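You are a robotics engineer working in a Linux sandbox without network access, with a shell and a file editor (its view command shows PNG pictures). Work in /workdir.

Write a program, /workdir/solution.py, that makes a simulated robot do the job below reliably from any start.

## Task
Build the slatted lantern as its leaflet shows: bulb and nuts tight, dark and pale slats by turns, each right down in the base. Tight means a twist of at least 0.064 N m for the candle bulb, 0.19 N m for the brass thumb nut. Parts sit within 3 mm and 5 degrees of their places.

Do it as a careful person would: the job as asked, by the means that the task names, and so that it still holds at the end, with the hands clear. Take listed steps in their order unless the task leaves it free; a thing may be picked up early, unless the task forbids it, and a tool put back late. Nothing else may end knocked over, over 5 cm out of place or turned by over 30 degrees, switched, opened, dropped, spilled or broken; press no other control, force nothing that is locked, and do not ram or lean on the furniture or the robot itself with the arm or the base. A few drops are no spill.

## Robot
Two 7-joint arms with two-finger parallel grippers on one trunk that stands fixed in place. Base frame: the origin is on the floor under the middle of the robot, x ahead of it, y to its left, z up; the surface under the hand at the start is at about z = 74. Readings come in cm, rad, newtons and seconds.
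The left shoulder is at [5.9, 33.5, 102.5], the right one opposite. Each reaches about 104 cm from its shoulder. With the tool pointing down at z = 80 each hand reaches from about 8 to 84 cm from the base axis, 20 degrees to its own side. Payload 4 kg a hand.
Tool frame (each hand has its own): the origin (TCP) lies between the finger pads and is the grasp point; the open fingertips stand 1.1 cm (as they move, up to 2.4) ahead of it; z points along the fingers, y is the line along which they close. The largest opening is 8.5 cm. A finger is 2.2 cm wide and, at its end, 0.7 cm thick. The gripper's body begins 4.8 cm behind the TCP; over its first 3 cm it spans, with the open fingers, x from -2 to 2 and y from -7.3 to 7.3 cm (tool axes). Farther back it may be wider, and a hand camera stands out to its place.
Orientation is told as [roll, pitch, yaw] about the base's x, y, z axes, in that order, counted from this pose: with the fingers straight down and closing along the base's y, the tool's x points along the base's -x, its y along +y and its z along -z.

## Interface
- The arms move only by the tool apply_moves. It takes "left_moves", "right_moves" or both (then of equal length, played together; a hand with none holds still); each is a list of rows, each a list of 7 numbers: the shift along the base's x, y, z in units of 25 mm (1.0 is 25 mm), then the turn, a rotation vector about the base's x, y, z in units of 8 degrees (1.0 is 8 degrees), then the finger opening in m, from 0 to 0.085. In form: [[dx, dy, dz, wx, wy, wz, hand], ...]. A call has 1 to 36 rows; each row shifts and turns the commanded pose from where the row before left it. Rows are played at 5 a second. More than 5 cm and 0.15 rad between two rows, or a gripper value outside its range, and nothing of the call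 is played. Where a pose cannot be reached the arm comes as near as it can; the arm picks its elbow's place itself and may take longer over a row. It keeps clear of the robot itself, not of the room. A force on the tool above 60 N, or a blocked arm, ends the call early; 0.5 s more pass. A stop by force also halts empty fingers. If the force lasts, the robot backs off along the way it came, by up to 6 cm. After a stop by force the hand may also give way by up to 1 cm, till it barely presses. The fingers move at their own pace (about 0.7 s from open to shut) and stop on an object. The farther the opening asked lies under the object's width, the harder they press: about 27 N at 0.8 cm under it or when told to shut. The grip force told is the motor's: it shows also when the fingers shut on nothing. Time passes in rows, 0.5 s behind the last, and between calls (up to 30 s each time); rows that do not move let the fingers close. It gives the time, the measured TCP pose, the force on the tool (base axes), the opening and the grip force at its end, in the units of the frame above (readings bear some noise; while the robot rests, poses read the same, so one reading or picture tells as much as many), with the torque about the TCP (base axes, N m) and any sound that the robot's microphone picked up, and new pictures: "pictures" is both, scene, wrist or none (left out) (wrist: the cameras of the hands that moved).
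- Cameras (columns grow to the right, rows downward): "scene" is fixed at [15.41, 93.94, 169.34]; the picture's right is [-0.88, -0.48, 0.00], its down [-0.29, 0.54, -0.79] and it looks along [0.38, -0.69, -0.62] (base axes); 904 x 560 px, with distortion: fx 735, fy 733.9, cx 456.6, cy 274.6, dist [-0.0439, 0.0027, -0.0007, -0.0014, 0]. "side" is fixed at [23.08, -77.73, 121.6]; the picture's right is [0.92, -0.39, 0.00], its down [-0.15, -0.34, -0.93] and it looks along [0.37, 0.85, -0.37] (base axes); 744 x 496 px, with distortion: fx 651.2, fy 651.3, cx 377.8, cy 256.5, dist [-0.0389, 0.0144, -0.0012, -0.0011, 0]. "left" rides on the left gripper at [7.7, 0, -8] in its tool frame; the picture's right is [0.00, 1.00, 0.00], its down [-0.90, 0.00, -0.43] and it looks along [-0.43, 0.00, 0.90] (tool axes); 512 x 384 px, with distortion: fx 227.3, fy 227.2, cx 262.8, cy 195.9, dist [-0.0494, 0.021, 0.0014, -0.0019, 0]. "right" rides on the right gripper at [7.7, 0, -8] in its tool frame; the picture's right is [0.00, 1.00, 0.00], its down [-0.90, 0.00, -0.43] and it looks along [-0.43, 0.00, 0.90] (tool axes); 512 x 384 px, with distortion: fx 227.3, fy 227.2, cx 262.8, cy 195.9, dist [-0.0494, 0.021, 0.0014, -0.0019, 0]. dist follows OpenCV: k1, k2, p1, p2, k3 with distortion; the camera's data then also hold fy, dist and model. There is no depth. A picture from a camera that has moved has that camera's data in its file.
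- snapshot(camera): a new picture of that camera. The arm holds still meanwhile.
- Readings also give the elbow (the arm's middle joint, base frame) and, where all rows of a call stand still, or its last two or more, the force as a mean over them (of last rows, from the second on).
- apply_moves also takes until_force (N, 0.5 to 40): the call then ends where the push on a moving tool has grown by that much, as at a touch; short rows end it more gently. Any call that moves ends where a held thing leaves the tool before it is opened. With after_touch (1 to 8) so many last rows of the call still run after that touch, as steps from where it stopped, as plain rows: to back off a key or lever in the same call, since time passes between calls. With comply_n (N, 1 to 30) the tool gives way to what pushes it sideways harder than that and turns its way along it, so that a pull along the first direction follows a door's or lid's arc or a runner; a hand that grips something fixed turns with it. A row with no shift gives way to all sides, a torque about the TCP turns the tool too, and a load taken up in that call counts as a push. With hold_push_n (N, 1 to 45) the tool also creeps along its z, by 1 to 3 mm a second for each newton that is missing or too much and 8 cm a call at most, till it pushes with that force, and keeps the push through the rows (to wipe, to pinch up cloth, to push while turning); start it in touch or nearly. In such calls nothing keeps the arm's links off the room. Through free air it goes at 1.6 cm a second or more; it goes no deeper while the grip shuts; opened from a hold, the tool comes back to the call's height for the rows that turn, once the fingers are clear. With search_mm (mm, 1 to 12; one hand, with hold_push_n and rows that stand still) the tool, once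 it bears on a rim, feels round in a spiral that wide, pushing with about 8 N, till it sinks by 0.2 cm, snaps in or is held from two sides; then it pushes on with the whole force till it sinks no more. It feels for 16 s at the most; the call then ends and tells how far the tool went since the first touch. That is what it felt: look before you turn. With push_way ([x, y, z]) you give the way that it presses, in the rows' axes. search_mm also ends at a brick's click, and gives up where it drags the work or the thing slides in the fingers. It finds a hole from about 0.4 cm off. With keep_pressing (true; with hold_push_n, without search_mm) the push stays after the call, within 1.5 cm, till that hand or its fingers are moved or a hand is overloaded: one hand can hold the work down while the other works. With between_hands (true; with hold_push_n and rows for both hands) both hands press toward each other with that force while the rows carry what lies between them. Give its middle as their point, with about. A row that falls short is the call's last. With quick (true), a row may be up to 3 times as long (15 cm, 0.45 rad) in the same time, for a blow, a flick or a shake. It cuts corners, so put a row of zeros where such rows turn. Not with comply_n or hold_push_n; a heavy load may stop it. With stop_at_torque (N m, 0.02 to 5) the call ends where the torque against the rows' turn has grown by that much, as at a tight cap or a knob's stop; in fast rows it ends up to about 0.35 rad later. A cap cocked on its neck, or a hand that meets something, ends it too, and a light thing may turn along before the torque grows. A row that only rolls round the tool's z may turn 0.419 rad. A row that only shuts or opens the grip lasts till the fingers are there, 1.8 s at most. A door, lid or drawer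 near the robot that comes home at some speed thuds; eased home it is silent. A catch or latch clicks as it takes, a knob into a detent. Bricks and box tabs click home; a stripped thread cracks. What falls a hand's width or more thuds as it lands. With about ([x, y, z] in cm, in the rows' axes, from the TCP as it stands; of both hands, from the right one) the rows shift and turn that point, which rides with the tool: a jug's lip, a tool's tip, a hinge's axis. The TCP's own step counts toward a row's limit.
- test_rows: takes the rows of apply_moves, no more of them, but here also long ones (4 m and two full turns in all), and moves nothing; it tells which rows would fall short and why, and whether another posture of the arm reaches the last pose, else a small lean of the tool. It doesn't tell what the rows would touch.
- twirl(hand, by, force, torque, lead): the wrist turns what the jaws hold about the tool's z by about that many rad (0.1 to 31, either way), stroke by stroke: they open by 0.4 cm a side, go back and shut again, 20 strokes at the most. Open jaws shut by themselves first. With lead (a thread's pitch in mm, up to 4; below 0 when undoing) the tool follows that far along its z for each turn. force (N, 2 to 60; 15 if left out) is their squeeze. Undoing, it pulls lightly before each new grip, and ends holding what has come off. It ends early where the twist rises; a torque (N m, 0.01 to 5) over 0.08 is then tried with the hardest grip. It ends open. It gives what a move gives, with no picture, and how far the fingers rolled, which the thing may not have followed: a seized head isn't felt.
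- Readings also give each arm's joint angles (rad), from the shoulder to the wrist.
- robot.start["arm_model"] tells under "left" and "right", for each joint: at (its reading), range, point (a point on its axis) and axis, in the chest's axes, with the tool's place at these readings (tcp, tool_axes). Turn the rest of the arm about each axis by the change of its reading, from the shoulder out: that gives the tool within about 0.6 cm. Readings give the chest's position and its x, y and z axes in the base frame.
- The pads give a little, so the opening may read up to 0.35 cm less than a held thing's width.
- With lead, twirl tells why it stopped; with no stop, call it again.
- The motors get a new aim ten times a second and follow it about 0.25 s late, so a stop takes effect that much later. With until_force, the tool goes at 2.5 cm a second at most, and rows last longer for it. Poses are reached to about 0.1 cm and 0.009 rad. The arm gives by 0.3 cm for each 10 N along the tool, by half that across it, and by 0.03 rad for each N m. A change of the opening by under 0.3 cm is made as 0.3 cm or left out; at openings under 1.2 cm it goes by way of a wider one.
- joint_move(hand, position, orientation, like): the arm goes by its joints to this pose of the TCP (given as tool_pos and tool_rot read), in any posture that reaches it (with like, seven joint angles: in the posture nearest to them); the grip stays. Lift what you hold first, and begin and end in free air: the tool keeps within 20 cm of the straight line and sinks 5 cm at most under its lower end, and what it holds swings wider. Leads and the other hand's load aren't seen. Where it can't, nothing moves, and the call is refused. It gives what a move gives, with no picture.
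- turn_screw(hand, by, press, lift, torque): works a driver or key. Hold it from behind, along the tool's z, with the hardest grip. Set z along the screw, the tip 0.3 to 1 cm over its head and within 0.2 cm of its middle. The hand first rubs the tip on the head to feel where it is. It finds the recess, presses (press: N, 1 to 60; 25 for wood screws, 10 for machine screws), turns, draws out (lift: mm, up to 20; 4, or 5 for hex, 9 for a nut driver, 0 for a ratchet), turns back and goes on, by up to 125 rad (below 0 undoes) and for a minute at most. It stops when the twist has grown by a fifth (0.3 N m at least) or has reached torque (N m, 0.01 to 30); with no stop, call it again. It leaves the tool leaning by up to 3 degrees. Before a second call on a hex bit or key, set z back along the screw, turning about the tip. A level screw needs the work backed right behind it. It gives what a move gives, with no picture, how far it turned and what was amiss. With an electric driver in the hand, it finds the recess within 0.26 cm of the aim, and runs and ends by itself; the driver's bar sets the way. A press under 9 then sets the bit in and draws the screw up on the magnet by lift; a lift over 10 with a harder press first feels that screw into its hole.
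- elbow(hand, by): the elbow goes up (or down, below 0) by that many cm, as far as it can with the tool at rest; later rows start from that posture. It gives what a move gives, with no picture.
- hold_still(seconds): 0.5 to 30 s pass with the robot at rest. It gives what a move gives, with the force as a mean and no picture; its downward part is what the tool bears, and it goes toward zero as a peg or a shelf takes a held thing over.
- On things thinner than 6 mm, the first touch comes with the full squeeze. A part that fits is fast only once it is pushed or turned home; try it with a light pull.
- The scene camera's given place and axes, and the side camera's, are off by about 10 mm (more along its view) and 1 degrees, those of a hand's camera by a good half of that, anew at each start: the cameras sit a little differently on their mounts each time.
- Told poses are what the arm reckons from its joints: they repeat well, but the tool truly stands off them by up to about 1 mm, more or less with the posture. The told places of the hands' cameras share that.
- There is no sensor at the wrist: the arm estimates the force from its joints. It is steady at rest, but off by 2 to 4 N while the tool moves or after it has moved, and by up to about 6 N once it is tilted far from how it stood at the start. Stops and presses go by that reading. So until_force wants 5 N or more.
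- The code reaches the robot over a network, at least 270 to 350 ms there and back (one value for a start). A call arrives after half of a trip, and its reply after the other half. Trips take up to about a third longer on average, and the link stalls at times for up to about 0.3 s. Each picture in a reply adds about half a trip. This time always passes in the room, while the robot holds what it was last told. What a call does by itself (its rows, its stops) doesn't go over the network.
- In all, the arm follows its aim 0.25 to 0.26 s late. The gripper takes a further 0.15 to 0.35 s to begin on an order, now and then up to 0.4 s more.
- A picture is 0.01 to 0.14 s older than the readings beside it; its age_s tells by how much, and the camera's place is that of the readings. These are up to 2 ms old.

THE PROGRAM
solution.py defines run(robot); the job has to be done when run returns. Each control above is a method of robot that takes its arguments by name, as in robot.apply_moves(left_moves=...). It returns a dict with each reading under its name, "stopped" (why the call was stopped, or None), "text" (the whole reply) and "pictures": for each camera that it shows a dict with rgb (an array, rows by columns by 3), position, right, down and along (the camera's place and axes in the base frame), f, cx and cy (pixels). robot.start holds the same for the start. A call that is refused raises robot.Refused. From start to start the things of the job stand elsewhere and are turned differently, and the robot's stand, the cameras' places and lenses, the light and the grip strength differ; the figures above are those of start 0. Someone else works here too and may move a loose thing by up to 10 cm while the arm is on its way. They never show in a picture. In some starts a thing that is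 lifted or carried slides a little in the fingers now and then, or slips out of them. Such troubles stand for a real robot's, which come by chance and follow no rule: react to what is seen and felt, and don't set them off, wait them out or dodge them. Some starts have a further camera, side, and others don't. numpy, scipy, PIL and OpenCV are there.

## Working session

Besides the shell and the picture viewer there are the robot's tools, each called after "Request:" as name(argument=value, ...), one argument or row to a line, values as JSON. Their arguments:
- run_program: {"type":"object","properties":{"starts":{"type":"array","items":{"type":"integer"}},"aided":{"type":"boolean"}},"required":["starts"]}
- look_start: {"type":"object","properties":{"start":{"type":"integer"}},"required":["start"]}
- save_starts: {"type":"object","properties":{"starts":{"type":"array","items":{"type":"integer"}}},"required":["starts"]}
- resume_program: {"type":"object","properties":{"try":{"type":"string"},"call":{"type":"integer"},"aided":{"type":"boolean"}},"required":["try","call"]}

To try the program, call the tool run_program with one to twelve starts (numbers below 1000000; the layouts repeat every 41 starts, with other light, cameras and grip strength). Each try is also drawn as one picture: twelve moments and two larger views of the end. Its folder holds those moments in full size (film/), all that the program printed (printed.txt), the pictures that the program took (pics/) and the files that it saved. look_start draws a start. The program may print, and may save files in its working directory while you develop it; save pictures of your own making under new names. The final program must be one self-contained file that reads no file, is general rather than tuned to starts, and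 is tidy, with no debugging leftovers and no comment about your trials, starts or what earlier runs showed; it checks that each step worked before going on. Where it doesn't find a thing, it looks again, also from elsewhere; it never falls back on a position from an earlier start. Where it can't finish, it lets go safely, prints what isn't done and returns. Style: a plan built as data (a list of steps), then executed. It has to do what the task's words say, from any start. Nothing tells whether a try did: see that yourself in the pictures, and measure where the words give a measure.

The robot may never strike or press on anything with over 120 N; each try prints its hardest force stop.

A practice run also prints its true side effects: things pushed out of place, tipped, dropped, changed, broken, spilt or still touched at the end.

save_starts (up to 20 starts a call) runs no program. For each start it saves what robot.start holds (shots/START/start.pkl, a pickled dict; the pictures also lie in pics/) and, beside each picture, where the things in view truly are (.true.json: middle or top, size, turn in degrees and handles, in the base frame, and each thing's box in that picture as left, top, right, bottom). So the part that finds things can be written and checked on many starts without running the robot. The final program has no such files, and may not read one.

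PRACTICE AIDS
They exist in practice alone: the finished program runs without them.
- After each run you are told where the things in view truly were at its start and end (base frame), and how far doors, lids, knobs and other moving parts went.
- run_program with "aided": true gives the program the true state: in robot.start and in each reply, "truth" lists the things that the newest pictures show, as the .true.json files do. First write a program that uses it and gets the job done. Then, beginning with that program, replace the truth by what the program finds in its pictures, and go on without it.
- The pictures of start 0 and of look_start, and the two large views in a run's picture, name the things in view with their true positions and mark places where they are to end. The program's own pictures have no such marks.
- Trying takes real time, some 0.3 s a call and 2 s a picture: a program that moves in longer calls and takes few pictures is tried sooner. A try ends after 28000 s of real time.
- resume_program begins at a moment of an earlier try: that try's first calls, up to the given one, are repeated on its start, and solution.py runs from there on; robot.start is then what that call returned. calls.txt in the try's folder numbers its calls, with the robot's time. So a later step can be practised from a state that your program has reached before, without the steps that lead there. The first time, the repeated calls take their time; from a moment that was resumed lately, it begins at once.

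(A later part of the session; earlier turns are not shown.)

```bash
cd /workdir/dev; cat src/b_arm.py src/g_cell.py src/i_run.py
```

```text
# ----------------------------------------------------------------------------------------------
# The hand's shape, the arm's reach and its moves
# ----------------------------------------------------------------------------------------------

WIDEST = 8.5
FINGER_SOLIDS = 14                          # so many of the hand's solids lie ahead of its camera
FAR_REACH, NEAR_REACH = 72.6, 27.0          # shoulder to wrist
ROLL_RANGE = (-2.85, 3.3)                   # the last joint; the elbow swings out for the upper end
CAMERA_MOUNT = pose((7.7, 0, -8.05), turn(-0.445 * Y) @ turn(math.pi / 2 * Z))


def fingertip(opening):
    """How far the fingertips stand ahead of the TCP."""
    return 1.1 + 0.93 * (math.sqrt(5.715 ** 2 - (opening / 2 - 0.49) ** 2) - 4.3)


@lru_cache(None)
def hand_solids(opening):
    """The hand in its tool frame, as pairs of a solid and the room to keep round it."""
    tip, half = fingertip(opening), opening / 2
    knuckle = 5.2 + 0.16 * opening, -6.3 - 0.27 * opening
    solids = []
    for s in (-1, 1):
        joint = (0, s * (half + 1.9), tip - 4.5)
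        solids += [(box((-1.1, 1.1), (s * half, s * (half + 0.75)), (tip - 3.8, tip)), 0.08),
                   (box((-0.75, 0.75), (s * (half + 0.7), s * (half + 1.3)), (tip - 4.2, tip - 1.6)), 0.15),
                   (box((-1.9, 1.9), (s * (half + 0.1), s * (half + 1.6)), (tip - 5.3, tip - 3.9)), 0.25),
                   (box((-1.4, 1.4), (s * (half + 1.6), s * (half + 2.9)), (tip - 5.6, tip - 3.9)), 0.25),
                   (bar(joint, (0, s * knuckle[0], knuckle[1] - 0.6), 1.4, 0.7), 0.3),
                   (bar((0, s * (half + 0.8), tip - 4.8), (0, s * 1.3, -7.6), 1.9, 0.6), 0.3)]
    solids += [(box((-2, 2), (-4.2, 4.2), (-10, -6.5)), 0.4),
               (box((-2, 2), (-2, 2), (-6.5, -4.8)), 0.3),
               (rod(3.9, -22, -9.7), 0.4),
               (rod(4.7, -35, -22), 0.8),
               (box((-5.8, -2), (-1.7, 1.7), (-11.8, -8)), 0.4),
               (box((3.5, 7.4), (-4.6, 4.6), (-16.3, -13.4)), 0.5),
               (bar((3.6, 0, -12.1), (7.2, 0, -10.2), 0.6, 0.6), 0.5),
               (bar((7.65, 0, -8.3), (8.75, 0, -10.9), 1.3, 1.4), 0.6)]
    return solids


@lru_cache(None)
def hand_skin(opening):
    """Points on the hand, and the room that each is to keep."""
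    skins = [(solid.skin(0.75 if room < 0.2 else 1.0 if room < 0.7 else 1.8), room)
             for solid, room in hand_solids(opening)]
    return np.vstack([s for s, _ in skins]), np.concatenate([np.full(len(s), room) for s, room in skins])


def swing_and_yaw(axes):
    """Splits tool axes into a yaw about the vertical and the level turn that follows it."""
    swing = turn_between(-Z, axes[:, 2])
    return turn_vector(swing), heading(swing.T @ axes @ DOWN)


def line(a, b, step=2.0, turn_step=0.1):
    """Poses on the straight way from a to b, without a."""
    distance, angle = gap_between(a, b)
    count = max(1, math.ceil(max(distance / step, angle / turn_step)))
    vector = turn_vector(b[:3, :3] @ a[:3, :3].T)
    return [pose(a[:3, 3] + t * (b[:3, 3] - a[:3, 3]), turn(t * vector) @ a[:3, :3])
            for t in np.arange(1, count + 1) / count]


class Arm:
    """One arm: what it can reach, what it was last told, and its moves."""

    def __init__(self, robot, side):
        self.robot, self.side = robot, side
        self.sign = 1 if side == "left" else -1
        model = robot.start["arm_model"][side]
        points = np.array(model["point"]) + robot.start["chest position"]
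        tcp = np.array(model["tcp"]) + robot.start["chest position"]
        self.shoulder = points[1]
        self.links = length(points[3] - points[1]), length(points[5] - points[3]), length(tcp - points[5])
        self.read(robot.start)
        self.aim = self.tool.copy()
        self.grip = WIDEST
        self.held = None
        self.lens_error, self.white = np.eye(4), np.full(3, 150.0)
        self.flange = np.eye(3)
        self.flange = self.joint_axes(self.joints).T @ self.mirror(self.tool[:3, :3])

    def read(self, reply):
        def value(name):
            return np.array(reply[f"{self.side}_{name}"], float)
        self.reply = reply
        self.tool = pose(value("tool_pos"), Rotation.from_euler("xyz", value("tool_rot")).as_matrix() @ DOWN)
        self.force, self.torque = value("contact_force"), value("torque")
        self.opening, self.squeeze = float(value("opening")), float(value("finger_force"))
        self.joints, self.elbow = value("joint angles"), value("elbow")

    # Reach

    def mirror(self, axes):
        flip = np.diag([1.0, self.sign, 1.0])
        return flip @ axes @ flip

    @staticmethod
    def joint_axes(joints):
        axes = np.eye(3)
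        for angle, axis in zip(joints, (-Z, Y, Z, Y, Z, Y, Z)):
            axes = axes @ turn(angle * axis)
        return axes

    def wrist(self, tool):
        return tool[:3, 3] - self.links[2] * tool[:3, 2]

    def stretch(self, tool):
        return length(self.wrist(tool) - self.shoulder)

    def elbow_for(self, tool, swivel=0.5):
        """Where the elbow is when it is swung outward from its highest place by the swivel."""
        upper, fore, _ = self.links
        span = min(max(self.stretch(tool), 12.0), upper + fore - 0.01)
        along = unit(self.wrist(tool) - self.shoulder)
        out = unit(np.cross(Z, along))
        foot = (upper ** 2 - fore ** 2 + span ** 2) / (2 * span)
        away = math.cos(swivel) * np.cross(along, out) + math.sin(swivel) * self.sign * out
        return self.shoulder + foot * along + math.sqrt(upper ** 2 - foot ** 2) * away

    def wrist_joints(self, tool):
        """The bend of the wrist and the roll of the last joint in the usual posture."""
        flip = np.array([1.0, self.sign, 1.0])
        fore = unit(self.wrist(tool) - self.elbow_for(tool)) * flip
        local = (self.mirror(tool[:3, :3]) @ self.flange.T).T @ fore
        roll = math.atan2(local[1], -local[0])
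        return math.acos(np.clip(local[2], -1, 1)), (roll - ROLL_RANGE[1]) % (2 * math.pi) + ROLL_RANGE[1] - 2 * math.pi

    def strain(self, tool):
        """0 for an easy pose, rising to 1 at the limit of what the arm can do."""
        stretch = self.stretch(tool)
        bend, roll = self.wrist_joints(tool)
        return max(0.0, (stretch - FAR_REACH) / 4 + 1, (NEAR_REACH - stretch) / 6 + 1, (bend - 1.65) / 0.3,
                   (0.7 - bend) / 0.4, (roll - ROLL_RANGE[1]) / 0.5 + 1, (ROLL_RANGE[0] - roll) / 0.3 + 1)

    def within_reach(self, tool):
        """The pose, leaned toward the shoulder about its TCP as far as the reach demands."""
        inward = self.shoulder - tool[:3, 3]
        for _ in range(60):
            if self.stretch(tool) <= FAR_REACH and self.wrist_joints(tool)[0] < 1.92:
                break
            tool = turned(tool, DEG * unit(np.cross(-tool[:3, 2], inward)), tool[:3, 3])
        return tool

    def sweep(self, a, b):
        """Poses from a to b that roll the hand the way round that its last joint allows."""
        (swing_a, yaw_a), (swing_b, yaw_b) = swing_and_yaw(a[:3, :3]), swing_and_yaw(b[:3, :3])
        first = self.wrist_joints(a)[1]
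        if a is self.tool:
            first = self.joints[6] + wrap(first - self.joints[6])
        for pace, extra in product((1, 0.5, 2), (0, 2 * math.pi, -2 * math.pi)):
            yaw = wrap(yaw_b - yaw_a) + extra
            count = max(1, math.ceil(max(length(b[:3, 3] - a[:3, 3]) / 4, (abs(yaw) + length(swing_b - swing_a)) / 0.14)))
            path = [self.within_reach(pose(a[:3, 3] + t ** pace * (b[:3, 3] - a[:3, 3]),
                                           turn(swing_a + t ** pace * (swing_b - swing_a)) @ facing(yaw_a + t * yaw, 0)))
                    for t in np.arange(1, count + 1) / count]
            rolls = [first] + [self.wrist_joints(p)[1] for p in path]
            steady = np.unwrap(rolls)
            if abs(steady[-1] - rolls[-1]) < 1 and min(first, ROLL_RANGE[0]) - 0.15 < steady.min() <= steady.max() < max(first, ROLL_RANGE[1]) + 0.15:
                return path
        return None

    def forearm(self, tool=None):
        if tool is None:
            return bar(self.wrist(self.tool), self.elbow, 5, 5, "rod")
        return bar(self.wrist(tool), self.elbow_for(tool), 5, 5, "rod")

    def solids(self, tool=None, opening=None):
        """The hand and the forearm, where they stand or at a pose."""
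        hand = hand_solids(round(self.opening if opening is None else opening, 1))
        return [solid.at(self.tool if tool is None else tool) for solid, _ in hand] + [self.forearm(tool)]

    def load(self):
        """Where the held part is."""
        return self.tool @ self.held.offset

    def grips_something(self, width):
        return width - 0.3 < self.opening < width + 0.45

    # Moves

    def rows(self, path, rest=0, quick=False):
        rows, last = [], self.aim
        for goal in path:
            for p in line(last, goal, 4.8, 0.3 if quick else 0.145):
                rows.append([*((p[:3, 3] - last[:3, 3]) / 2.5), *(turn_vector(p[:3, :3] @ last[:3, :3].T) / (8 * DEG))])
                last = p
        return [[float(v) for v in (*row, self.grip / 100)] for row in rows + [[0] * 6] * rest]

    def follow(self, path, rest=0, **options):
        """Plays a path; tells why it ended early, or None."""
        rows = self.rows(path, rest, "quick" in options)
        size = math.ceil(len(rows) / math.ceil(len(rows) / 36))
        for first in range(0, len(rows), size):
            self.read(self.robot.apply_moves(**{f"{self.side}_moves": rows[first:first + size]}, **options))
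            if self.reply["stopped"]:
                break
        goal = path[-1] if path else self.aim
        distance, angle = gap_between(self.tool, goal)
        missed = "the arm fell short" if distance > 1.2 or angle > 0.07 else None
        self.aim = self.tool.copy() if self.reply["stopped"] or missed else goal.copy()
        return self.reply["stopped"] or missed

    def go(self, path, **options):
        """Plays a path through free air."""
        self.aim = self.tool.copy()
        why = self.follow(path, **options) if path else None
        if why:
            raise Trouble(f"the {self.side} arm stopped: {why}")
        if self.held and not self.grips_something(self.held.width):
            raise Trouble(f"the {self.held.part.kind.name} slipped out of the {self.side} hand")

    def nudge(self, goal, step=2.0, **options):
        """A straight move by which the measured pose is to get to the goal; the arm's aims lie 1 mm and 0.5 deg apart."""
        swing = turn_vector(goal[:3, :3] @ self.tool[:3, :3].T)
        axes = turn(swing * (np.abs(swing) > 0.33 * DEG)) @ self.aim[:3, :3]
        return self.follow(line(self.aim, pose(self.aim[:3, 3] + np.round(goal[:3, 3] - self.tool[:3, 3], 1), axes), step), **options)

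    def unwind(self):
        """Brings a shoulder that is folded over backward into the usual posture, in which the arm reaches farther."""
        if self.joints[1] < 0 and abs(self.joints[0]) > math.pi / 2:
            self.go(line(self.tool, shifted(self.tool, max(110 - self.tool[2, 3], 0) * Z)))
            like = wrap(self.joints * (1, -1, 1, 1, 1, 1, 1) + (math.pi, 0, math.pi, 0, 0, 0, 0))
            self.read(self.robot.joint_move(hand=self.side, position=self.reply[f"{self.side}_tool_pos"],
                                            orientation=self.reply[f"{self.side}_tool_rot"], like=like.tolist()))
            self.aim = self.tool.copy()

        self.grip = min(max(opening, 0.0), WIDEST)
        self.follow([], rest=1)


# ----------------------------------------------------------------------------------------------
# The robot at its bench: getting about with two arms, and looking
# ----------------------------------------------------------------------------------------------

# The left hand's outlooks over the table: position, yaw, and lean ahead and outward in degrees.
OUTLOOKS = [((56, 44, 109), 0, (0, -20)), ((66, 30, 107), 75, (15, -12)), ((63, 38, 108), 150, (20, 0)),
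            ((63, 15, 108), 180, (25, 0)), ((66, 6, 107), 100, (20, -25)), ((60, 2, 108), 30, (12, -10)),
            ((56, 24, 109), -25, (-8, 0))]
OUTLOOK_SHIFTS = [(0, 0, 0), (-5, 4, -1), (-3, -5, 1)]
VIEW_SLACK = (0.12, 0.12, 0.12, 0.004, 0.004, 0.004)
SEATED_SLACK = (0.08, 0.08, 0.03, 0.002, 0.002, 0.008)
HELD_SLACK = (0.1, 0.1, 0.12, 0.02, 0.05, 0.02)
SLIDES, SWINGS = grid(1.2, 0, 1.5, 0.1), grid(0, 20 * DEG, 0, 2.5 * DEG)


class Cell:
    """Both arms, and what they know about the bench."""

    def __init__(self, robot):
        self.robot, self.bench, self.surveys = robot, None, 0
        self.arms = Arm(robot, "left"), Arm(robot, "right")

    def other(self, arm):
        return self.arms[arm is self.arms[0]]

    def carrier(self):
        return next((arm for arm in self.arms if arm.held), None)

    # Getting about

    def way(self, arm, goal):
        return route(arm, goal, self.bench, self.other(arm))

    def move(self, arm, goal):
        path = self.way(arm, goal)
        if path is None:
            raise Trouble(f"there is no free way for the {arm.side} hand")
        arm.go(path)

    def park(self, arm):
        goal = pose((45, arm.sign * 44, 103), facing(arm.sign * 30 * DEG, 0))
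        if length(goal[:3, 3] - arm.tool[:3, 3]) > 1:
            self.move(arm, goal)

    def travel(self, arm, poses):
        """Takes a hand to the last of some poses; the other arm makes way for all of them."""
        other = self.other(arm)
        apart = arm.sign * (poses[-1] - other.tool)[1, 3] > -8 and room_between(arm, poses[::3] + poses[-1:], other, other.tool) > 2
        path = apart and self.way(arm, poses[-1])
        if path:
            arm.go(path)
        else:
            self.park(other)
            self.move(arm, poses[-1])

    def watch(self, worker, tools, held):
        """Sends the idle hand's camera to where it sees the work."""
        arm = self.other(worker)
        arm.grip = WIDEST
        lookout = best_lookout(arm, self.bench, worker, tools, held)
        if lookout is not None and lookout is not arm.tool:
            arm.go(self.way(arm, lookout))

    def move_both(self, paths):
        rows = [arm.rows(path) for arm, path in zip(self.arms, paths)]
        count = max(map(len, rows))
        rows = [own + arm.rows([], count - len(own)) for arm, own in zip(self.arms, rows)]
        for first in range(0, count, 36):
            reply = self.robot.apply_moves(left_moves=rows[0][first:first + 36], right_moves=rows[1][first:first + 36])
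            for arm in self.arms:
                arm.read(reply)
                arm.aim = arm.tool.copy()
            if reply["stopped"]:
                raise Trouble(f"the arms stopped: {reply['stopped']}")

    # Looking

    def look(self, arm):
        picture = self.robot.snapshot(camera=arm.side)["pictures"][arm.side]
        view = View(picture, arm.lens_error, arm.solids()[:FINGER_SOLIDS] + self.other(arm).solids())
        view.white = arm.white
        return view

    def survey(self, hints=()):
        """Sweeps both empty hands' cameras over the table and finds the loose parts; hints are parts that may be there."""
        shift, rigs = OUTLOOK_SHIFTS[self.surveys % len(OUTLOOK_SHIFTS)], ([], [])
        self.surveys += 1
        for arm in self.arms:
            arm.unwind()
        for outlooks in zip(OUTLOOKS, OUTLOOKS[::-1]):
            goals = []
            for arm, (position, yaw, (ahead, outward)) in zip(self.arms, outlooks):
                axes = turn(DEG * np.cross((ahead, arm.sign * outward, 0), Z)) @ facing(arm.sign * yaw * DEG, 0)
                goals.append(arm.within_reach(pose(np.multiply(position, (1, arm.sign, 1)) + shift, axes)))
                arm.grip = WIDEST
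            if self.bench and not rigs[0]:
                for arm, goal in zip(self.arms, goals):
                    self.travel(arm, [goal])
            else:
                self.move_both([arm.sweep(arm.tool, goal) or [] for arm, goal in zip(self.arms, goals)])
            for arm, rig in zip(self.arms, rigs):
                rig.append(self.look(arm))
        if self.bench is None:
            self.learn_cameras(rigs)
        take_stock(self.bench, rigs[0] + rigs[1], hints)

    def learn_cameras(self, rigs):
        for arm, rig in zip(self.arms, rigs):
            error = calibrate(rig)
            for view in rig:
                view.place = view.told @ error
            arm.white = mat_colour(rig, Bench.floor)
            for view in rig:
                view.white = arm.white
        self.bench = map_bench(rigs)
        for arm, rig in zip(self.arms, rigs):
            arm.lens_error = inverse(rig[0].told) @ rig[0].place

    def sight(self, part, arms, slack, pivot, shifts, swings=((0, 0, 0),)):
        """Measures where a part is against the things that stand firm, and tells how well it was seen."""
        bench, views = self.bench, [self.look(arm) for arm in arms]
        body = refit(Body(part.kind, part.place, views, bench.things(part), slack, pivot), shifts, swings)
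        marks = [mark for mark in bench.fixtures + bench.fitted(COLLAR, SLEEVE, FRAME) if mark is not part and len(views) > 1
                 and (mark.kind is not RACK or length(mark.middle() - part.middle()) < 20)]
        part.place = body.place
        bodies = [Body(mark.kind, mark.seat, views, bench.things(mark), FIXED if mark.kind is BASE else SEATED_SLACK) for mark in marks]
        if bodies:
            fit([body, *bodies], [([view], VIEW_SLACK) for view in views])
        for thing, fitted in zip([part, *marks], [body, *bodies]):
            thing.place = fitted.place
        return body

    def sight_held(self, arm, both=True):
        """Measures how a part sits in the hand, and tells how far its foot was from where it was thought."""
        part = arm.held.part
        thought = part.place = arm.load()
        self.sight(part, self.arms if both else [arm], HELD_SLACK, arm.tool, SLIDES, SWINGS * (2.5 if arm.held.interim and not both else 1))
        arm.held.offset = inverse(arm.tool) @ part.place
        return length(part.place[:3, 3] - thought[:3, 3])


# ----------------------------------------------------------------------------------------------
# The plan, in the leaflet's order, and its execution
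# ----------------------------------------------------------------------------------------------

ATTEMPTS = 8


@dataclass
class Step:
    title: str
    action: callable
    seat: Seat = None


def find_parts(cell, _):
    if cell.bench is None:
        cell.survey()
    missing = [kind.name for kind, count in KIT.items() if len(cell.bench.all(kind)) < count]
    if missing and cell.surveys < 2:
        raise Trouble(f"not found: {', '.join(missing)}")


def clear_hands(cell, _):
    for arm in cell.arms:
        cell.park(arm)


def make_plan():
    corners = {"far left": (1, 1), "far right": (1, -1), "near left": (-1, 1), "near right": (-1, -1)}
    sides = {"far": QUARTERS[0], "left": QUARTERS[1], "right": QUARTERS[3], "near": QUARTERS[2]}
    socket = Seat(BULB, pose(2.0 * Z), 1.6)
    nuts = {name: Seat(NUT, pose((*PITCH * np.array(way), FRAME_TOP + NUT_TRAVEL)), 0.85) for name, way in corners.items()}
    plan = [Step("find the parts", find_parts),
            Step("collar over the socket", mount, Seat(COLLAR, pose(), 3.6)),
            Step("bulb into the socket", mount, socket),
            Step("screw the bulb tight", screw_bulb, socket),
            Step("shade into the collar", mount, Seat(SHADE, pose(0.25 * Z), 10.2, COLLAR))]
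    plan += [Step(f"sleeve onto the {name} rod", mount, Seat(SLEEVE, pose((*PITCH * np.array(way), 0)), ROD_TIP + 0.5))
             for name, way in corners.items()]
    plan += [Step("frame onto the rods", mount, Seat(FRAME, pose(FRAME_FOOT * Z), 2.4))]
    for name, seat in nuts.items():
        plan += [Step(f"nut onto the {name} rod", mount, seat), Step(f"screw the {name} nut tight", screw_nut, seat)]
    plan += [Step(f"{kind.name} into the {name} side", mount, Seat(kind, pose(axes=axes) @ pose((PITCH, y, -1.5), QUARTERS[1]), 16.1, FRAME))
             for kind, y in ((DARK_SLAT, -1.9), (PALE_SLAT, 1.9)) for name, axes in sides.items()]
    return plan + [Step("hands clear", clear_hands)]


def recover(cell, seat):
    """Gets the hands into free air after a step went wrong, and takes stock anew."""
    for arm in cell.arms if cell.bench else ():
        if arm.held and arm.grips_something(arm.held.width):
            arm.go(column(arm, arm.tool, 2.0, rise_needed(arm.tool, cell.bench.ceiling(), arm.held))[1:])
        else:
            withdraw(cell, arm)
    if cell.carrier():
        cell.park(cell.other(cell.carrier()))
    else:
        cell.survey([Part(seat.kind, seat.goal(cell.bench))] if seat else ())


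def carry_out(cell, step):
    """Tries a step a few times; tells whether it worked."""
    for attempt in range(ATTEMPTS):
        try:
            if attempt:
                recover(cell, step.seat)
            step.action(cell, step.seat)
            return True
        except (Trouble, cell.robot.Refused) as trouble:
            print(f"{step.title}: {trouble}")
    return False


def run(robot):
    cell, plan = Cell(robot), make_plan()
    for number, step in enumerate(plan):
        if not carry_out(cell, step):
            if cell.bench:
                carry_out(cell, Step("let go", put_away))
                carry_out(cell, plan[-1])
            print("Not done:", "; ".join(left.title for left in plan[number:]))
            return
    print("The lantern is built.")
```

```bash
cd /workdir/dev; cat src/d_plan.py src/c_kit.py
```

```text
# ----------------------------------------------------------------------------------------------
# Choosing grips and ways
# ----------------------------------------------------------------------------------------------

RELEASE_PLAY = 0.9                          # how much wider the fingers open to let a part go
MEETING, APPROACH = (50.0, 0.0, 106.0), 7.0  # where the hands pass a part on, and their straight way to it
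ALL_WAYS = (X, Y, Z, -X, -Y, -Z)


def grip_pose(kind, hold, lean, flush=(-Z,), steep=0.55):
    """The tool's pose in a part's frame; along the ways that they point steeply, the fingertips stay within its outline."""
    height, depth, width = hold
    axes = facing(math.pi / 2 * (kind in SLATS and width > 1), lean)
    tip = height * Z + depth * axes[:, 2]
    for way in flush:
        if way @ axes[:, 2] > steep:
            tip -= way * max(tip @ way + 1.1 * abs(way @ axes[:, 0]) + 0.15 - (kind.skin() @ way).max(), 0)
    return pose(tip - fingertip(width) * axes[:, 2], axes)


@lru_cache(None)
def grips(kind, leans=None):
    """The ways to hold a kind of part: a cost, the tool's pose in the part's frame and the width.

    These are the usual grips, or else the side holds at some leans in degrees."""
    if leans is None:
        ways = [(0.6 * rank + 0.5 * abs(lean * DEG) + 0.6 * (lean < 0), hold, lean, () if kind.stand else (-Z,), 0.55)
                for (rank, hold), lean in product(enumerate(kind.holds), kind.leans)]
    else:
        ways = [(0.1 * rank + cost, hold, lean, ALL_WAYS, steep)
                for (rank, hold), lean, (cost, steep) in product(enumerate(kind.side_holds), leans, ((0, 2), (0.3, 0.55), (0.5, 0.45)))]
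    found = {}
    for (cost, hold, lean, flush, steep), side in product(ways, (-5.75, 5.75) if kind is FRAME else (0,)):
        grip = shifted(grip_pose(kind, hold, lean * DEG, flush, steep), side * Y)
        if leans is None or room_along([grip], hold[2], kind.solids, cap=0.1) > -0.2:
            found.setdefault(grip.round(3).tobytes(), (cost, grip, hold[2]))
    return list(found.values())


def makeshift_grips(kind):
    return grips(kind, tuple(range(-165, 181, 15)))


def end_for_end(kind, place):
    return place @ pose(kind.height * Z, DOWN)


def spins(kind, place):
    """The poses in which a part is the same as at a place; one of them has its y axis level."""
    if kind.spins > 4:
        axis = place[:3, 2]
        side = unit(np.cross(Z, axis)) if abs(axis[2]) < math.cos(3 * DEG) else unit(np.cross(axis, X))
        place = pose(place[:3, 3], np.column_stack([np.cross(side, axis), side, axis]))
    return [end @ pose(axes=turn(2 * math.pi * k / kind.spins * Z))
            for end in [place, end_for_end(kind, place)][:1 + kind.reversible] for k in range(kind.spins)]


def twin(kind, place, like):
    """Of the poses in which a part is the same as at a place, the one that is turned most like another."""
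    if kind.reversible and place[:3, 2] @ like[:3, 2] < 0:
        place = end_for_end(kind, place)
    if kind.spins > 4:
        return pose(place[:3, 3], turn_between(like[:3, 2], place[:3, 2]) @ like[:3, :3])
    return min(spins(kind, place), key=lambda p: gap_between(p, like)[1])


def room_along(path, opening, solids, held=None, cap=1.5):
    """The least room that the hand, and what it holds, has along a path."""
    points, margins = hand_skin(round(opening, 1))
    if held is not None:
        load = carry(held.offset, held.part.kind.skin())
        points, margins = np.vstack([points, load]), np.concatenate([margins, np.full(len(load), 0.1)])
    least = cap
    for first in range(0, len(path), 4):
        least = min(least, clearance(np.array([carry(p, points) for p in path[first:first + 4]]), margins, solids, cap))
        if least < -0.5:
            break
    return least


def room_between(arm, tools, other, other_tool):
    """The least room between one arm at some poses and the other at one."""
    points = np.vstack([carry(other_tool, hand_skin(WIDEST)[0][::2]), other.forearm(other_tool).skin(4)])
    return clearance(points, 0.5, [solid for tool in tools for solid in arm.solids(tool)], 4)


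def rise_needed(tool, ceiling, held=None):
    lowest = carry(tool, hand_skin(WIDEST / 2)[0])[:, 2].min()
    if held is not None:
        lowest = min(lowest, carry(tool @ held.offset, held.part.kind.skin())[:, 2].min())
    return max(ceiling - lowest, 0.0)


def column(arm, foot, straight, rise, step=2.0):
    """Poses from a pose upward: upright as far as straight, then leaning as the reach demands."""
    rise = max(rise, straight)
    heights = np.unique(np.concatenate([np.linspace(0, straight, math.ceil(straight / step) + 1),
                                        np.linspace(straight, rise, math.ceil((rise - straight) / step) + 1)]))
    return [shifted(foot, h * Z) if h <= straight else arm.within_reach(shifted(foot, h * Z)) for h in heights]


def column_cost(arm, bench, foot, straight, opening, held, bound, leeway):
    """What it costs to come down onto a pose and to leave it again; infinite where it cannot be done."""
    if foot[2, 2] > -0.3:
        return math.inf
    strain = max(arm.strain(foot), arm.strain(shifted(foot, straight * Z)))
    cost = 1.5 * strain ** 2 + 0.1 * abs(arm.wrist_joints(foot)[1] - 2.0) + 0.08 * max(-arm.sign * foot[1, 3] - 5, 0)
    if strain > 1 + leeway or cost >= bound:
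        return math.inf
    solids = bench.solids(held.part)
    if room_along([foot], opening, solids, cap=0.1) < -leeway:
        return math.inf
    underside = carry(foot @ held.offset, held.part.kind.skin())[:, 2].min()
    tall = [solid for solid in solids if solid.extent()[1][2] > underside + 0.4]
    path = column(arm, foot, straight, rise_needed(foot, bench.ceiling(), held))
    cost += 0.3 * max(arm.strain(p) for p in path[::3]) ** 2 + gap_between(path[0], path[-1])[1]
    free = [p for p in path if p[2, 3] - foot[2, 3] > straight + 0.01]
    room = min(room_along(path, opening, tall), room_along(free, opening, tall, held) + 0.5 * held.interim)
    return math.inf if room < -leeway else cost + 0.6 * (1.5 - room) ** 2


def best_column(arm, bench, held, place, straight, opening, bound=math.inf, leeway=0.0):
    """The cost and the tool's pose of the cheapest way to have a held part at a place; no pose where there is none."""
    best = bound, None
    tools = [p @ inverse(held.offset) for p in spins(held.part.kind, place)]
    for tool in sorted((tool for tool in tools if tool[2, 2] < -0.3), key=arm.strain):
        cost = column_cost(arm, bench, tool, straight, opening, held, best[0], leeway)
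        if cost < best[0]:
            best = cost, tool
    return best


@dataclass
class Transfer:
    """How a part gets from where it lies to a place."""
    arm: Arm
    held: Hold
    pick: np.ndarray
    opening: float
    cost: float


def draw_out(bench, part):
    """How far a part is lifted straight up from where it rests."""
    if tilt(part.place) > 15 * DEG:
        return 0.8
    if bench.surrounds(part):
        return max(bench.lantern[2, 3] + ROD_TIP + 0.3 - part.place[2, 3], 0.8)
    return 3.6 if part.kind in (SLEEVE, *SLATS) else 2.2 if part.kind in (BULB, FRAME) else 0.8


def openings(width):
    """How wide the fingers may open to go round a part, and what that costs."""
    return (min(width + 1.8, WIDEST), 0.0), (width + 0.7, 0.5)


def best_transfer(arms, bench, parts, place, straight, choice):
    """The cheapest way to take one of the parts to a place with one of some grips, or None."""
    best, kind = None, parts[0].kind
    for arm, (cost, grip, width) in product(arms, choice):
        bound = best.cost if best else math.inf
        holds = [Hold(part, inverse(grip), width) for part in parts]
        if not any((p @ grip)[2, 2] < -0.3 for part in parts for p in spins(kind, part.place)):
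            continue
        more, put = best_column(arm, bench, holds[0], place, straight, width + RELEASE_PLAY, bound - cost)
        for held, (opening, extra) in product(holds, openings(width)) if put is not None else ():
            spent = cost + more + extra
            last, pick = best_column(arm, bench, held, held.part.place, draw_out(bench, held.part), opening, bound - spent)
            if pick is not None:
                bound = spent + last
                best = Transfer(arm, held, pick, opening, bound)
    return best


def placing_grips(arm, bench, part, place, straight):
    """The usual grips with which an arm can put a part at a place, with what that costs."""
    found = [(cost, grip, width, *best_column(arm, bench, Hold(part, inverse(grip), width), place, straight, width + RELEASE_PLAY))
             for cost, grip, width in grips(part.kind)]
    return [(cost + more, grip, width) for cost, grip, width, more, tool in found if tool is not None]


def best_pick(handicaps, bench, part, bound=math.inf):
    """The cheapest way for one of some arms to get hold of a part anyhow, or None."""
    best, options = None, []
    for place, (cost, grip, width) in product(spins(part.kind, part.place), makeshift_grips(part.kind)):
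        tool = place @ grip
        if tool[2, 2] < -0.45:
            cost += 0.8 * math.acos(min(-tool[2, 2], 1)) + 1.5 * abs(tool[2, 1])
            options += [(cost + handicap + extra, arm, tool, Hold(part, inverse(grip), width, True), opening)
                        for (arm, handicap), (opening, extra) in product(handicaps.items(), openings(width))]
    for least, arm, tool, held, opening in sorted(options, key=lambda option: option[0]):
        if least >= bound:
            break
        cost = least + column_cost(arm, bench, tool, draw_out(bench, part), opening, held, bound - least, 0.0)
        if cost < bound:
            best, bound = Transfer(arm, held, tool, opening, cost), cost
    return best


def best_handover(giver, taker, bench, choice):
    """The poses of both hands at which the taker gets one of some grips on the giver's part, and its hold; or None."""
    held, part, fits = giver.held, giver.held.part, []
    hand = [solid for solid, _ in hand_solids(round(held.width + RELEASE_PLAY, 1))]
    for (cost, grip, width), place in product(choice, spins(part.kind, held.offset)):
        tool = place @ grip
        apart = [tool] + [p for d in (2, 4, APPROACH) for p in (tool @ pose(-d * Z), shifted(tool, d * Z))]
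        room = room_along(apart, width + RELEASE_PLAY, hand)
        if room > 0.15:
            fits.append((cost + (1.5 - room) ** 2, tool, Hold(part, inverse(grip), width)))
    middle = carry(held.offset, part.kind.height / 2 * Z)
    poses = [pose(MEETING, facing(-giver.sign * yaw * DEG, lean * DEG) @ turn(roll * DEG * Z)) @ pose(-middle)
             for yaw, lean, roll in product(range(30, 121, 30), (30, 50, 70, 90), range(0, 360, 30))]
    poses = [(strain, p) for strain, p in ((giver.strain(p), p) for p in poses) if strain < 0.8]
    options = []
    for (cost, tool, hold), (strain, given) in product(sorted(fits, key=lambda fit: fit[0])[:16], poses):
        taken = given @ tool
        strain = max(strain, taker.strain(taken)) if taken[2, 2] < 0.05 else math.inf
        if strain < 0.8:
            options.append((cost + 2 * strain + (1 + taken[2, 2]) ** 2 + (1 + given[2, 2]) ** 2, given, taken, hold))
    for _, given, taken, hold in sorted(options, key=lambda option: option[0]):
        ends = [(giver, given), (taker, taken), (giver, given @ pose(-APPROACH * Z)), (taker, taken @ pose(-APPROACH * Z))]
        forearms = clearance(giver.forearm(given).skin(3), 0, taker.solids(taken), 4), clearance(taker.forearm(taken).skin(3), 0, giver.solids(given), 4)
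        if min(forearms) > 3 and all(arm.strain(tool) < 0.9 and room_along([tool], WIDEST, bench.solids(part)) > 1 for arm, tool in ends):
            return given, taken, hold
    return None


def best_stroke(arms, bench, nut):
    """The arm, and its poses from the first to the last, that turn a nut clockwise the farthest in one grip."""
    best = None, []
    solids, width = bench.solids(nut), NUT.holds[0][2]
    for lean, arm in product((0, 10, 15, 20, 25, 30, -15, -20, -25, -30), arms):
        grip = grip_pose(NUT, NUT.holds[0], lean * DEG)
        tools = [pose(nut.place[:3, 3], turn(-15 * k * DEG * Z)) @ grip for k in range(24)]
        rolls = [arm.wrist_joints(tool)[1] for tool in tools]
        easy = [arm.strain(tool) < 0.95 and roll < 3.0 for tool, roll in zip(tools, rolls)]
        if sum(easy) > len(best[1]):
            free = [ok and room_along([tool], width + RELEASE_PLAY, solids, cap=0.1) >= 0 for ok, tool in zip(easy, tools)]
            for first in range(24):
                run = list(takewhile(lambda k: free[k] and (k == first or abs(rolls[k] - rolls[k - 1]) < 1),
                                     ((first + n) % 24 for n in range(24))))
                steps = (len(run) - 1) // 3 * 3
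                if steps + 1 > max(len(best[1]), 1):
                    best = arm, [tools[k] for k in run[(len(run) - steps - 1) // 2:][:steps + 1]]
    return best


def openness(bench, points, *without):
    """How free some points on the mat are from its edges and from things, tall ones above all."""
    rooms = [solid.distance(points) - 0.1 * (solid.extent()[1][2] - bench.floor) for solid in bench.stands + bench.things(*without)]
    return np.min(rooms + [(bench.mat.half - np.abs(carry(inverse(bench.mat.place), points)))[:, :2].min(1) - 1], 0)


def best_poke(arms, bench, part, way, distance):
    """The arm, its opening and the path on which one of its fingers pushes a part along a way; or None."""
    best, solids, middle = (0.0, None), bench.solids(part), part.middle()
    skin = carry(part.place, part.kind.skin()) - middle
    rear = middle + way * min(skin[np.abs(skin @ np.cross(Z, way)) < 1.1] @ way)
    for arm, opening, yaw, lean, side, height in product(arms, (6.2, WIDEST), range(0, 360, 30), (0, 15), (-1, 1), (-0.5, 0.4)):
        axes = facing(yaw * DEG, lean * DEG)
        tip = np.array([*(rear - 1.9 * way)[:2], max(middle[2] + height, bench.floor + 0.3)])
        start = pose(tip + axes @ (0, side * (opening / 2 + 0.35), -fingertip(opening)), axes)
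        end = shifted(start, (distance + 1.0) * way)
        if max(arm.strain(start), arm.strain(end)) < 0.9 and room_along([start], opening, solids + part.solids(), cap=0.1) > 0.05:
            rises = [p for foot in (start, end) for p in column(arm, foot, 1.0, rise_needed(foot, bench.ceiling()))]
            worth = room_along(line(start, end, 1.0) + rises, opening, solids) / (2 + height + max(-arm.sign * start[1, 3], 0) / 5)
            if worth > best[0]:
                best = worth, (arm, opening, [start] + line(start, end, 0.3))
    return best[1]


def best_shove(arms, bench, part):
    """The push that best gets a part to where it is easily taken, or None."""
    options, skin = [], carry(part.place, part.kind.skin())
    for angle in range(0, 360, 15):
        way, snug = turn(angle * DEG * Z) @ X, 0.1
        for distance in range(1, 12):
            snug = min(snug, clearance(skin + distance * way, 0, [bench.mat, *bench.things(part)], 0.1))
            room = openness(bench, part.middle() + distance * way[None], part)[0]
            if snug > -0.25 and distance > 1 and room > 0:
                options.append((0.15 * distance - 2 * snug - 0.5 * min(room, 2), angle, way, distance))
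    hopeless, place = set(), part.place
    for _, angle, way, distance in sorted(options, key=lambda option: option[0]):
        if angle not in hopeless:
            part.place = shifted(place, distance * way)
            easy = best_pick(dict.fromkeys(arms, 0), bench, part, 2.0)
            part.place = place
            poke = easy and best_poke(arms, bench, part, way, distance)
            if poke:
                return poke
            hopeless |= {angle} if easy else set()
    return None


def route(arm, goal, bench, other):
    """A path from where the arm stands to a pose that keeps clear of the things and of the other arm, or None."""
    start, best, opening = arm.tool, (0.0, None), max(arm.grip, arm.opening)
    solids = bench.solids(arm.held and arm.held.part)

    def raised(p, extra):
        return arm.within_reach(shifted(p, rise_needed(p, bench.ceiling() + extra, arm.held) * Z))

    def drawn_in(p):
        return arm.within_reach(shifted(p, (arm.shoulder + (42, 0, 0) - p[:3, 3]) * (1, 0.5, 0)))

    def room(path):
        apart = room_between(arm, path[::3], other, other.tool)
        return min(room_along(path, opening, solids, arm.held), room_along(path, opening, other.solids(), arm.held, 3) / 2, apart / 2)

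    high, back = (raised(start, 3), raised(goal, 3)), arm.within_reach(start @ pose(-7 * Z))
    aside = [arm.within_reach(shifted(p, 12 * arm.sign * Y)) for p in high]
    enough = min(1.2, room([start]), room([goal])) - 0.05
    for stops in ([], [raised(start, 0), raised(goal, 0)], high, [aside[0], aside[1], high[1]], [aside[0], aside[1]],
                  [high[0], drawn_in(high[0]), drawn_in(high[1]), high[1]], [raised(start, 9), raised(goal, 9)],
                  [back, drawn_in(high[0]), drawn_in(high[1]), high[1]], [drawn_in(start), drawn_in(high[0]), drawn_in(high[1]), high[1]]):
        stops = [start, *(stop for stop in stops if max(gap_between(stop, start)) > 1e-4), goal]
        legs = [arm.sweep(a, b) for a, b in zip(stops, stops[1:]) if max(gap_between(a, b)) > 1e-4]
        if any(leg is None for leg in legs):
            continue
        path = [p for leg in legs for p in leg] or [goal]
        if min(arm.stretch(p) for p in path) < NEAR_REACH - 1:
            continue
        least = room([p for a, b in zip([start] + path, path) for p in line(a, b, 1.6, 0.1)])
        if least >= enough:
            return path
        if least > best[0]:
            best = least, path
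    return best[1]


def best_lookout(arm, bench, worker, tools, held):
    """The pose from which the idle hand best sees a part that the other holds at some poses."""
    kind, solids = held.part.kind, bench.solids(held.part)
    places = [tool @ held.offset for tool in (tools[0], tools[-1])]
    target = np.mean([carry(place, (0, 0, 0.3 * kind.height)) for place in places], 0)
    scenes = [(carry(place, kind.core()), worker.solids(tool, held.width) + bench.things(held.part))
              for place, tool in zip(places, (tools[0], tools[-1]))]

    def worth(tool):
        eye, along = (tool @ CAMERA_MOUNT)[:3, [3, 2]].T
        sight = unit(target - eye)
        if arm.strain(tool) > 0.9 or angle_between(sight, along) > 22 * DEG or length(target - eye) > 34:
            return 0.0
        shares = [1 - np.any([solid.blocks(eye, points, -0.1) for solid in screens], 0).mean() for points, screens in scenes]
        return (0.1 + 0.3 * shares[0] + 0.6 * shares[1]) * (0.4 + min(abs(sight @ tools[0][:3, 1]), 0.7)) * (2 - length(target - eye) / 60)

    options = [(1.25 * worth(arm.tool), arm.tool)]
    for yaw, lean, distance in product(range(0, 360, 15), (20, 35), (24, 30)):
        camera = pose(axes=facing(yaw * DEG, lean * DEG)) @ CAMERA_MOUNT
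        tool = pose(target - distance * camera[:3, 2], camera[:3, :3]) @ inverse(CAMERA_MOUNT)
        options.append((worth(tool) * (1 - 0.15 * arm.strain(tool) - 0.02 * abs(arm.wrist_joints(tool)[1] - arm.joints[6])), tool))
    for value, tool in sorted(options, key=lambda option: -option[0]):
        if value > 0 and room_along([tool], WIDEST, solids) > 1.2 and room_between(worker, tools[::3] + tools[-1:], arm, tool) > 2.5:
            return tool
    return None

# ----------------------------------------------------------------------------------------------
# The kit. A part's frame has its origin in the middle of its foot and z along its axis; the
# lantern's frame has its origin in the middle of the base's top face.
# ----------------------------------------------------------------------------------------------

PITCH = 5.8                                 # rods and slots stand this far from the middle
BASE_HEIGHT, SOCKET_TOP, ROD_TIP = 2.4, 3.0, 14.8
FRAME_FOOT, FRAME_TOP = 13.0, 14.0
MAT_THICKNESS = 1.1
LEAD_IN = 0.7                               # the length of the tapered end of a slat or a rod
QUARTERS = [turn(k * math.pi / 2 * Z) for k in range(4)]
CORNERS = [(q @ (PITCH, PITCH, 0))[:2] for q in QUARTERS]


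# Colours against the mat's: the range of log lightness, of log red over blue and of log green over both.
MAT = ((-0.7, 0.3), (-0.12, 0.06), (-0.03, 0.03))
WOOD = ((-0.45, 0.45), (0.24, 0.46), (-0.022, 0.024))
BRASS = ((-0.9, 0.6), (0.25, 1.2), (0.06, 0.4))
BLACK = ((-1.4, -0.45), (-0.02, 0.17), (-0.07, 0.03))
WHITE = ((-0.7, 0.45), (0.08, 0.23), (-0.03, 0.012))
CREAM = ((-0.2, 0.55), (0.07, 0.34), (0.004, 0.055))
DARK = ((-0.95, -0.22), (0.22, 0.5), (-0.1, -0.015))
PALE = ((-0.6, 0.3), (0.25, 0.48), (0.008, 0.06))


@dataclass(eq=False)
class Kind:
    name: str
    height: float
    solids: list
    colour: tuple
    holes: list = ()                        # their mouths, which look darker than the face round them
    spins: int = 24                         # turns about its axis that leave it the same
    tilts: tuple = (0,)                     # at which it may come to rest, in degrees
    rests: tuple = (0,)                     # at which it may be set down on the mat
    raised: float = 0.4                     # how far above the mat it may be kept
    stand: list = ()                        # what it is kept on
    holds: list = ()                        # height of a grip, how far the fingertips pass it, and width
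    leans: tuple = (0, 5, 10, 15, 20, 30, 45, -10, -20, -30, -45)
    side_holds: list = ()                   # for a part that does not stand as it should; the best first
    reversible: bool = False                # whether its ends are alike
    white_foot: float = 0.0                 # up to this height it is paler than its colour
    taper: tuple = (0, 0, 0)                # the share of its width and thickness that its foot lacks

    @lru_cache(None)
    def skin(self):
        return np.vstack([solid.skin(0.8) for solid in self.solids])

    @lru_cache(None)
    def core(self):
        """Points inside it that can be made out from all sides."""
        bulk = max(solid.half.prod() for solid in self.solids)
        inner = [Solid(solid.form, solid.place, np.maximum(solid.half - 0.6, 0.01)).skin(1.3)
                 for solid in self.solids if solid.half.prod() > 0.25 * bulk]
        return np.unique(np.round(np.vstack(inner) * 2) / 2, axis=0)

    def tapered(self, points):
        return points * (1 - np.outer(np.clip(1 - points[:, 2] / LEAD_IN, 0, 1), self.taper))

    def tinted(self):
        """Points that show its colour."""
        return self.core()[self.core()[:, 2] >= self.white_foot] if self.white_foot else self.core()


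def mouths(radius, *heights):
    return [rod(radius, z, z) for z in heights]


def slot_mouth(x, y, z):
    return box((x - 0.38, x + 0.38), (y - 1.33, y + 1.33), (z, z))


def slot_mouths(z):
    return [slot_mouth(PITCH, y, z).at(pose(axes=q)) for q in QUARTERS for y in (-1.9, 1.9)]


SLAT_SHAPE = dict(height=17.7, solids=[box((-1.2, 1.2), (-0.25, 0.25), (0, 15.5)), box((-1.6, 1.6), (-0.25, 0.25), (15.5, 17.7))],
                  taper=(0.17, 0.3, 0), spins=2, tilts=(0, 90), rests=(90,),
                  holds=[(17.3, 0.9, 0.5), (17.5, 0.3, 0.5)], leans=(15, 25, 35, 45, 55, 59, 63, 67),
                  side_holds=[(h, 0.9, w) for h in (9.5, 11.5, 7.5, 5.5, 13.5, 3.5, 1.5) for w in (0.5, 2.4)] + [(16.6, 0.9, 3.2), (16.6, 0.9, 0.5)])
COLLAR = Kind("brass collar", 1.4, [rod(2.83, 0, 1.38, bore=2.62)], BRASS, mouths(1.35, 0.22), tilts=(0, 20, 180), rests=(0, 180),
              holds=[(0.9, 0.75, 5.66)], side_holds=[(0.7, 1.0, 5.66), (0.7, 0.2, 5.66)])
BULB = Kind("candle bulb", 8.6, [rod(0.62, 0.1, 2.2), rod(1.72, 1.4, 8.6, form="egg")], CREAM, tilts=(0, 45, 82, 98), rests=(98,),
            white_foot=3.5, holds=[(5.3, 1.1, 3.45)], leans=(0,),
            side_holds=[(5.0, 1.1, 3.45), (0.6, 0.5, 1.35), (5.0, 0.5, 3.45), (4.2, 0.5, 3.45), (5.8, 0.5, 3.45), (0.2, 0.4, 1.35),
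                        (6.8, 0.5, 3.35), (3.2, 0.5, 3.35), (-0.3, 0.4, 1.35)])
SHADE = Kind("opal shade", 11.0, [rod(2.5, 0, 11)], WHITE, mouths(2.22, 0, 11), tilts=(0, 90), rests=(0, 90), reversible=True,
             holds=[(9.8, 1.2, 5.0)], side_holds=[(h, 1.1, 5.0) for h in (4.5, 3, 1.3)])
SLEEVE = Kind("corner sleeve", 13.0, [rod(0.79, 0, 13)], BLACK, mouths(0.38, 0, 13), tilts=(0, 90), rests=(0, 90), reversible=True,
              stand=[rod(0.4, 0, 3.5)], holds=[(11.8, 1.2, 1.55)], leans=(0, 10, 20, 30, 40, 50),
              side_holds=[(h, 1.0, 1.55) for h in (6.5, 5, 3.5, 2, 0.7)])
FRAME = Kind("top frame", 1.0, [box((4, 7.5), (-7.5, 4), (0, 1)).at(pose(axes=q)) for q in QUARTERS], WOOD,
             slot_mouths(1) + [rod(0.38, 1, 1, x, y) for x, y in CORNERS], spins=4, raised=1.5,
             stand=[box((4.8, 6.8), (-8.8, 8.8), (-1.2, 0)).at(pose(axes=q)) for q in QUARTERS],
             holds=[(0.5, 1.0, 3.5), (0.6, 0.4, 3.5)], leans=(0, 10, 20, 30, -10, -20, -30), side_holds=[(0.5, 1.0, 3.5)])
NUT = Kind("thumb nut", 1.6, [rod(0.58, 0, 0.5), rod(1.18, 0.5, 1.6)], BRASS, mouths(0.32, 0, 1.6), tilts=(0, 38, 90, 140, 180),
           rests=(0, 90, 180), holds=[(1.05, 0.7, 2.4)], side_holds=[(1.05, 0.7, 2.4), (1.05, 0.2, 2.4)])
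DARK_SLAT = Kind("dark slat", colour=DARK, **SLAT_SHAPE)
PALE_SLAT = Kind("pale slat", colour=PALE, **SLAT_SHAPE)
SLATS = (DARK_SLAT, PALE_SLAT)
KIT = {FRAME: 1, SLEEVE: 4, DARK_SLAT: 4, PALE_SLAT: 4, SHADE: 1, COLLAR: 1, BULB: 1, NUT: 4}
BASE = Kind("base", 0.0, [box((-7.5, 7.5), (-7.5, 7.5), (-BASE_HEIGHT, 0)), rod(1.2, 0, SOCKET_TOP)]
            + [rod(0.3, 0, ROD_TIP, x, y) for x, y in CORNERS], WOOD, slot_mouths(0) + mouths(0.73, SOCKET_TOP), spins=4)
RACK = Kind("slat rack", 3.25, [box((-10, 10), (-2.2, 2.2), (0, 3.25))], WOOD, spins=2)
SLOT_DEPTH = 2.85
RACK_SLOTS = [pose((x, 0, RACK.height - SLOT_DEPTH), QUARTERS[1]) for x in (-7.5, -2.5, 2.5, 7.5)]
HOLDER = Kind("bulb holder", 2.2, [box((-2, 2), (-2, 2), (0, 2.2))], WOOD, mouths(0.7, 2.2), spins=4)
FINGERS = Kind("open fingers", 0.0, [solid for s in (-1, 1) for solid in (
    box((-1.08, 0.85), (s * 4.25, s * 4.4), (-2.7, 1.0)), box((0, 1.08), (s * 4.415, s * 4.91), (-2.7, 0.7)))], WOOD)
CLEATS = [box((7.5, 8.7), (-4.2, 4.2), (-BASE_HEIGHT, -1.2)).at(pose(axes=q)) for q in QUARTERS]


@dataclass(eq=False)
class Part:
    kind: Kind
    place: np.ndarray
    merit: float = 1.0                      # how well the pictures agreed with it
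    seat: np.ndarray = None                 # where it belongs, once it is there for good

    def solids(self):
        return [solid.at(self.place) for solid in self.kind.solids]

    def middle(self):
        return carry(self.place, (0, 0, self.kind.height / 2))


@dataclass
class Hold:
    """A part in a hand, with its pose in the tool's frame."""
    part: Part
    offset: np.ndarray
    width: float
    interim: bool = False                   # whether the other hand is to take it over


@dataclass
class Bench:
    """All that is known about the things on the table."""
    floor: float = 75.0                     # the mat's top; the table is at about 74
    lantern: np.ndarray = None
    mat: Solid = None
    area: tuple = None                      # where loose parts are looked for
    surroundings: list = field(default_factory=list)        # the table and what rises behind it
    stands: list = field(default_factory=list)              # what the sleeves and the frame are kept on
    fixtures: list = field(default_factory=list)
    parts: list = field(default_factory=list)

    def things(self, *without):
        """The solids that stand on the mat."""
        cleats = [] if self.lantern is None else [solid.at(self.lantern) for solid in CLEATS]
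        return cleats + [solid for part in self.fixtures + self.parts if part not in without for solid in part.solids()]

    def solids(self, *without):
        return [self.mat, *self.surroundings, *self.stands, *self.things(*without)]

    def all(self, kind):
        return [part for part in self.fixtures + self.parts if part.kind is kind]

    def fitted(self, *kinds):
        return [part for part in self.parts if part.kind in kinds and part.seat is not None]

    def loose(self, *kinds):
        return [part for part in self.parts if part.kind in kinds and part.seat is None]

    def surrounds(self, part):
        """Whether a part is on or in the lantern."""
        return np.abs(carry(inverse(self.lantern), part.middle())[:2]).max() < 7.5

    def ceiling(self):
        """The height above which the way is free."""
        return self.floor + 20.0
```

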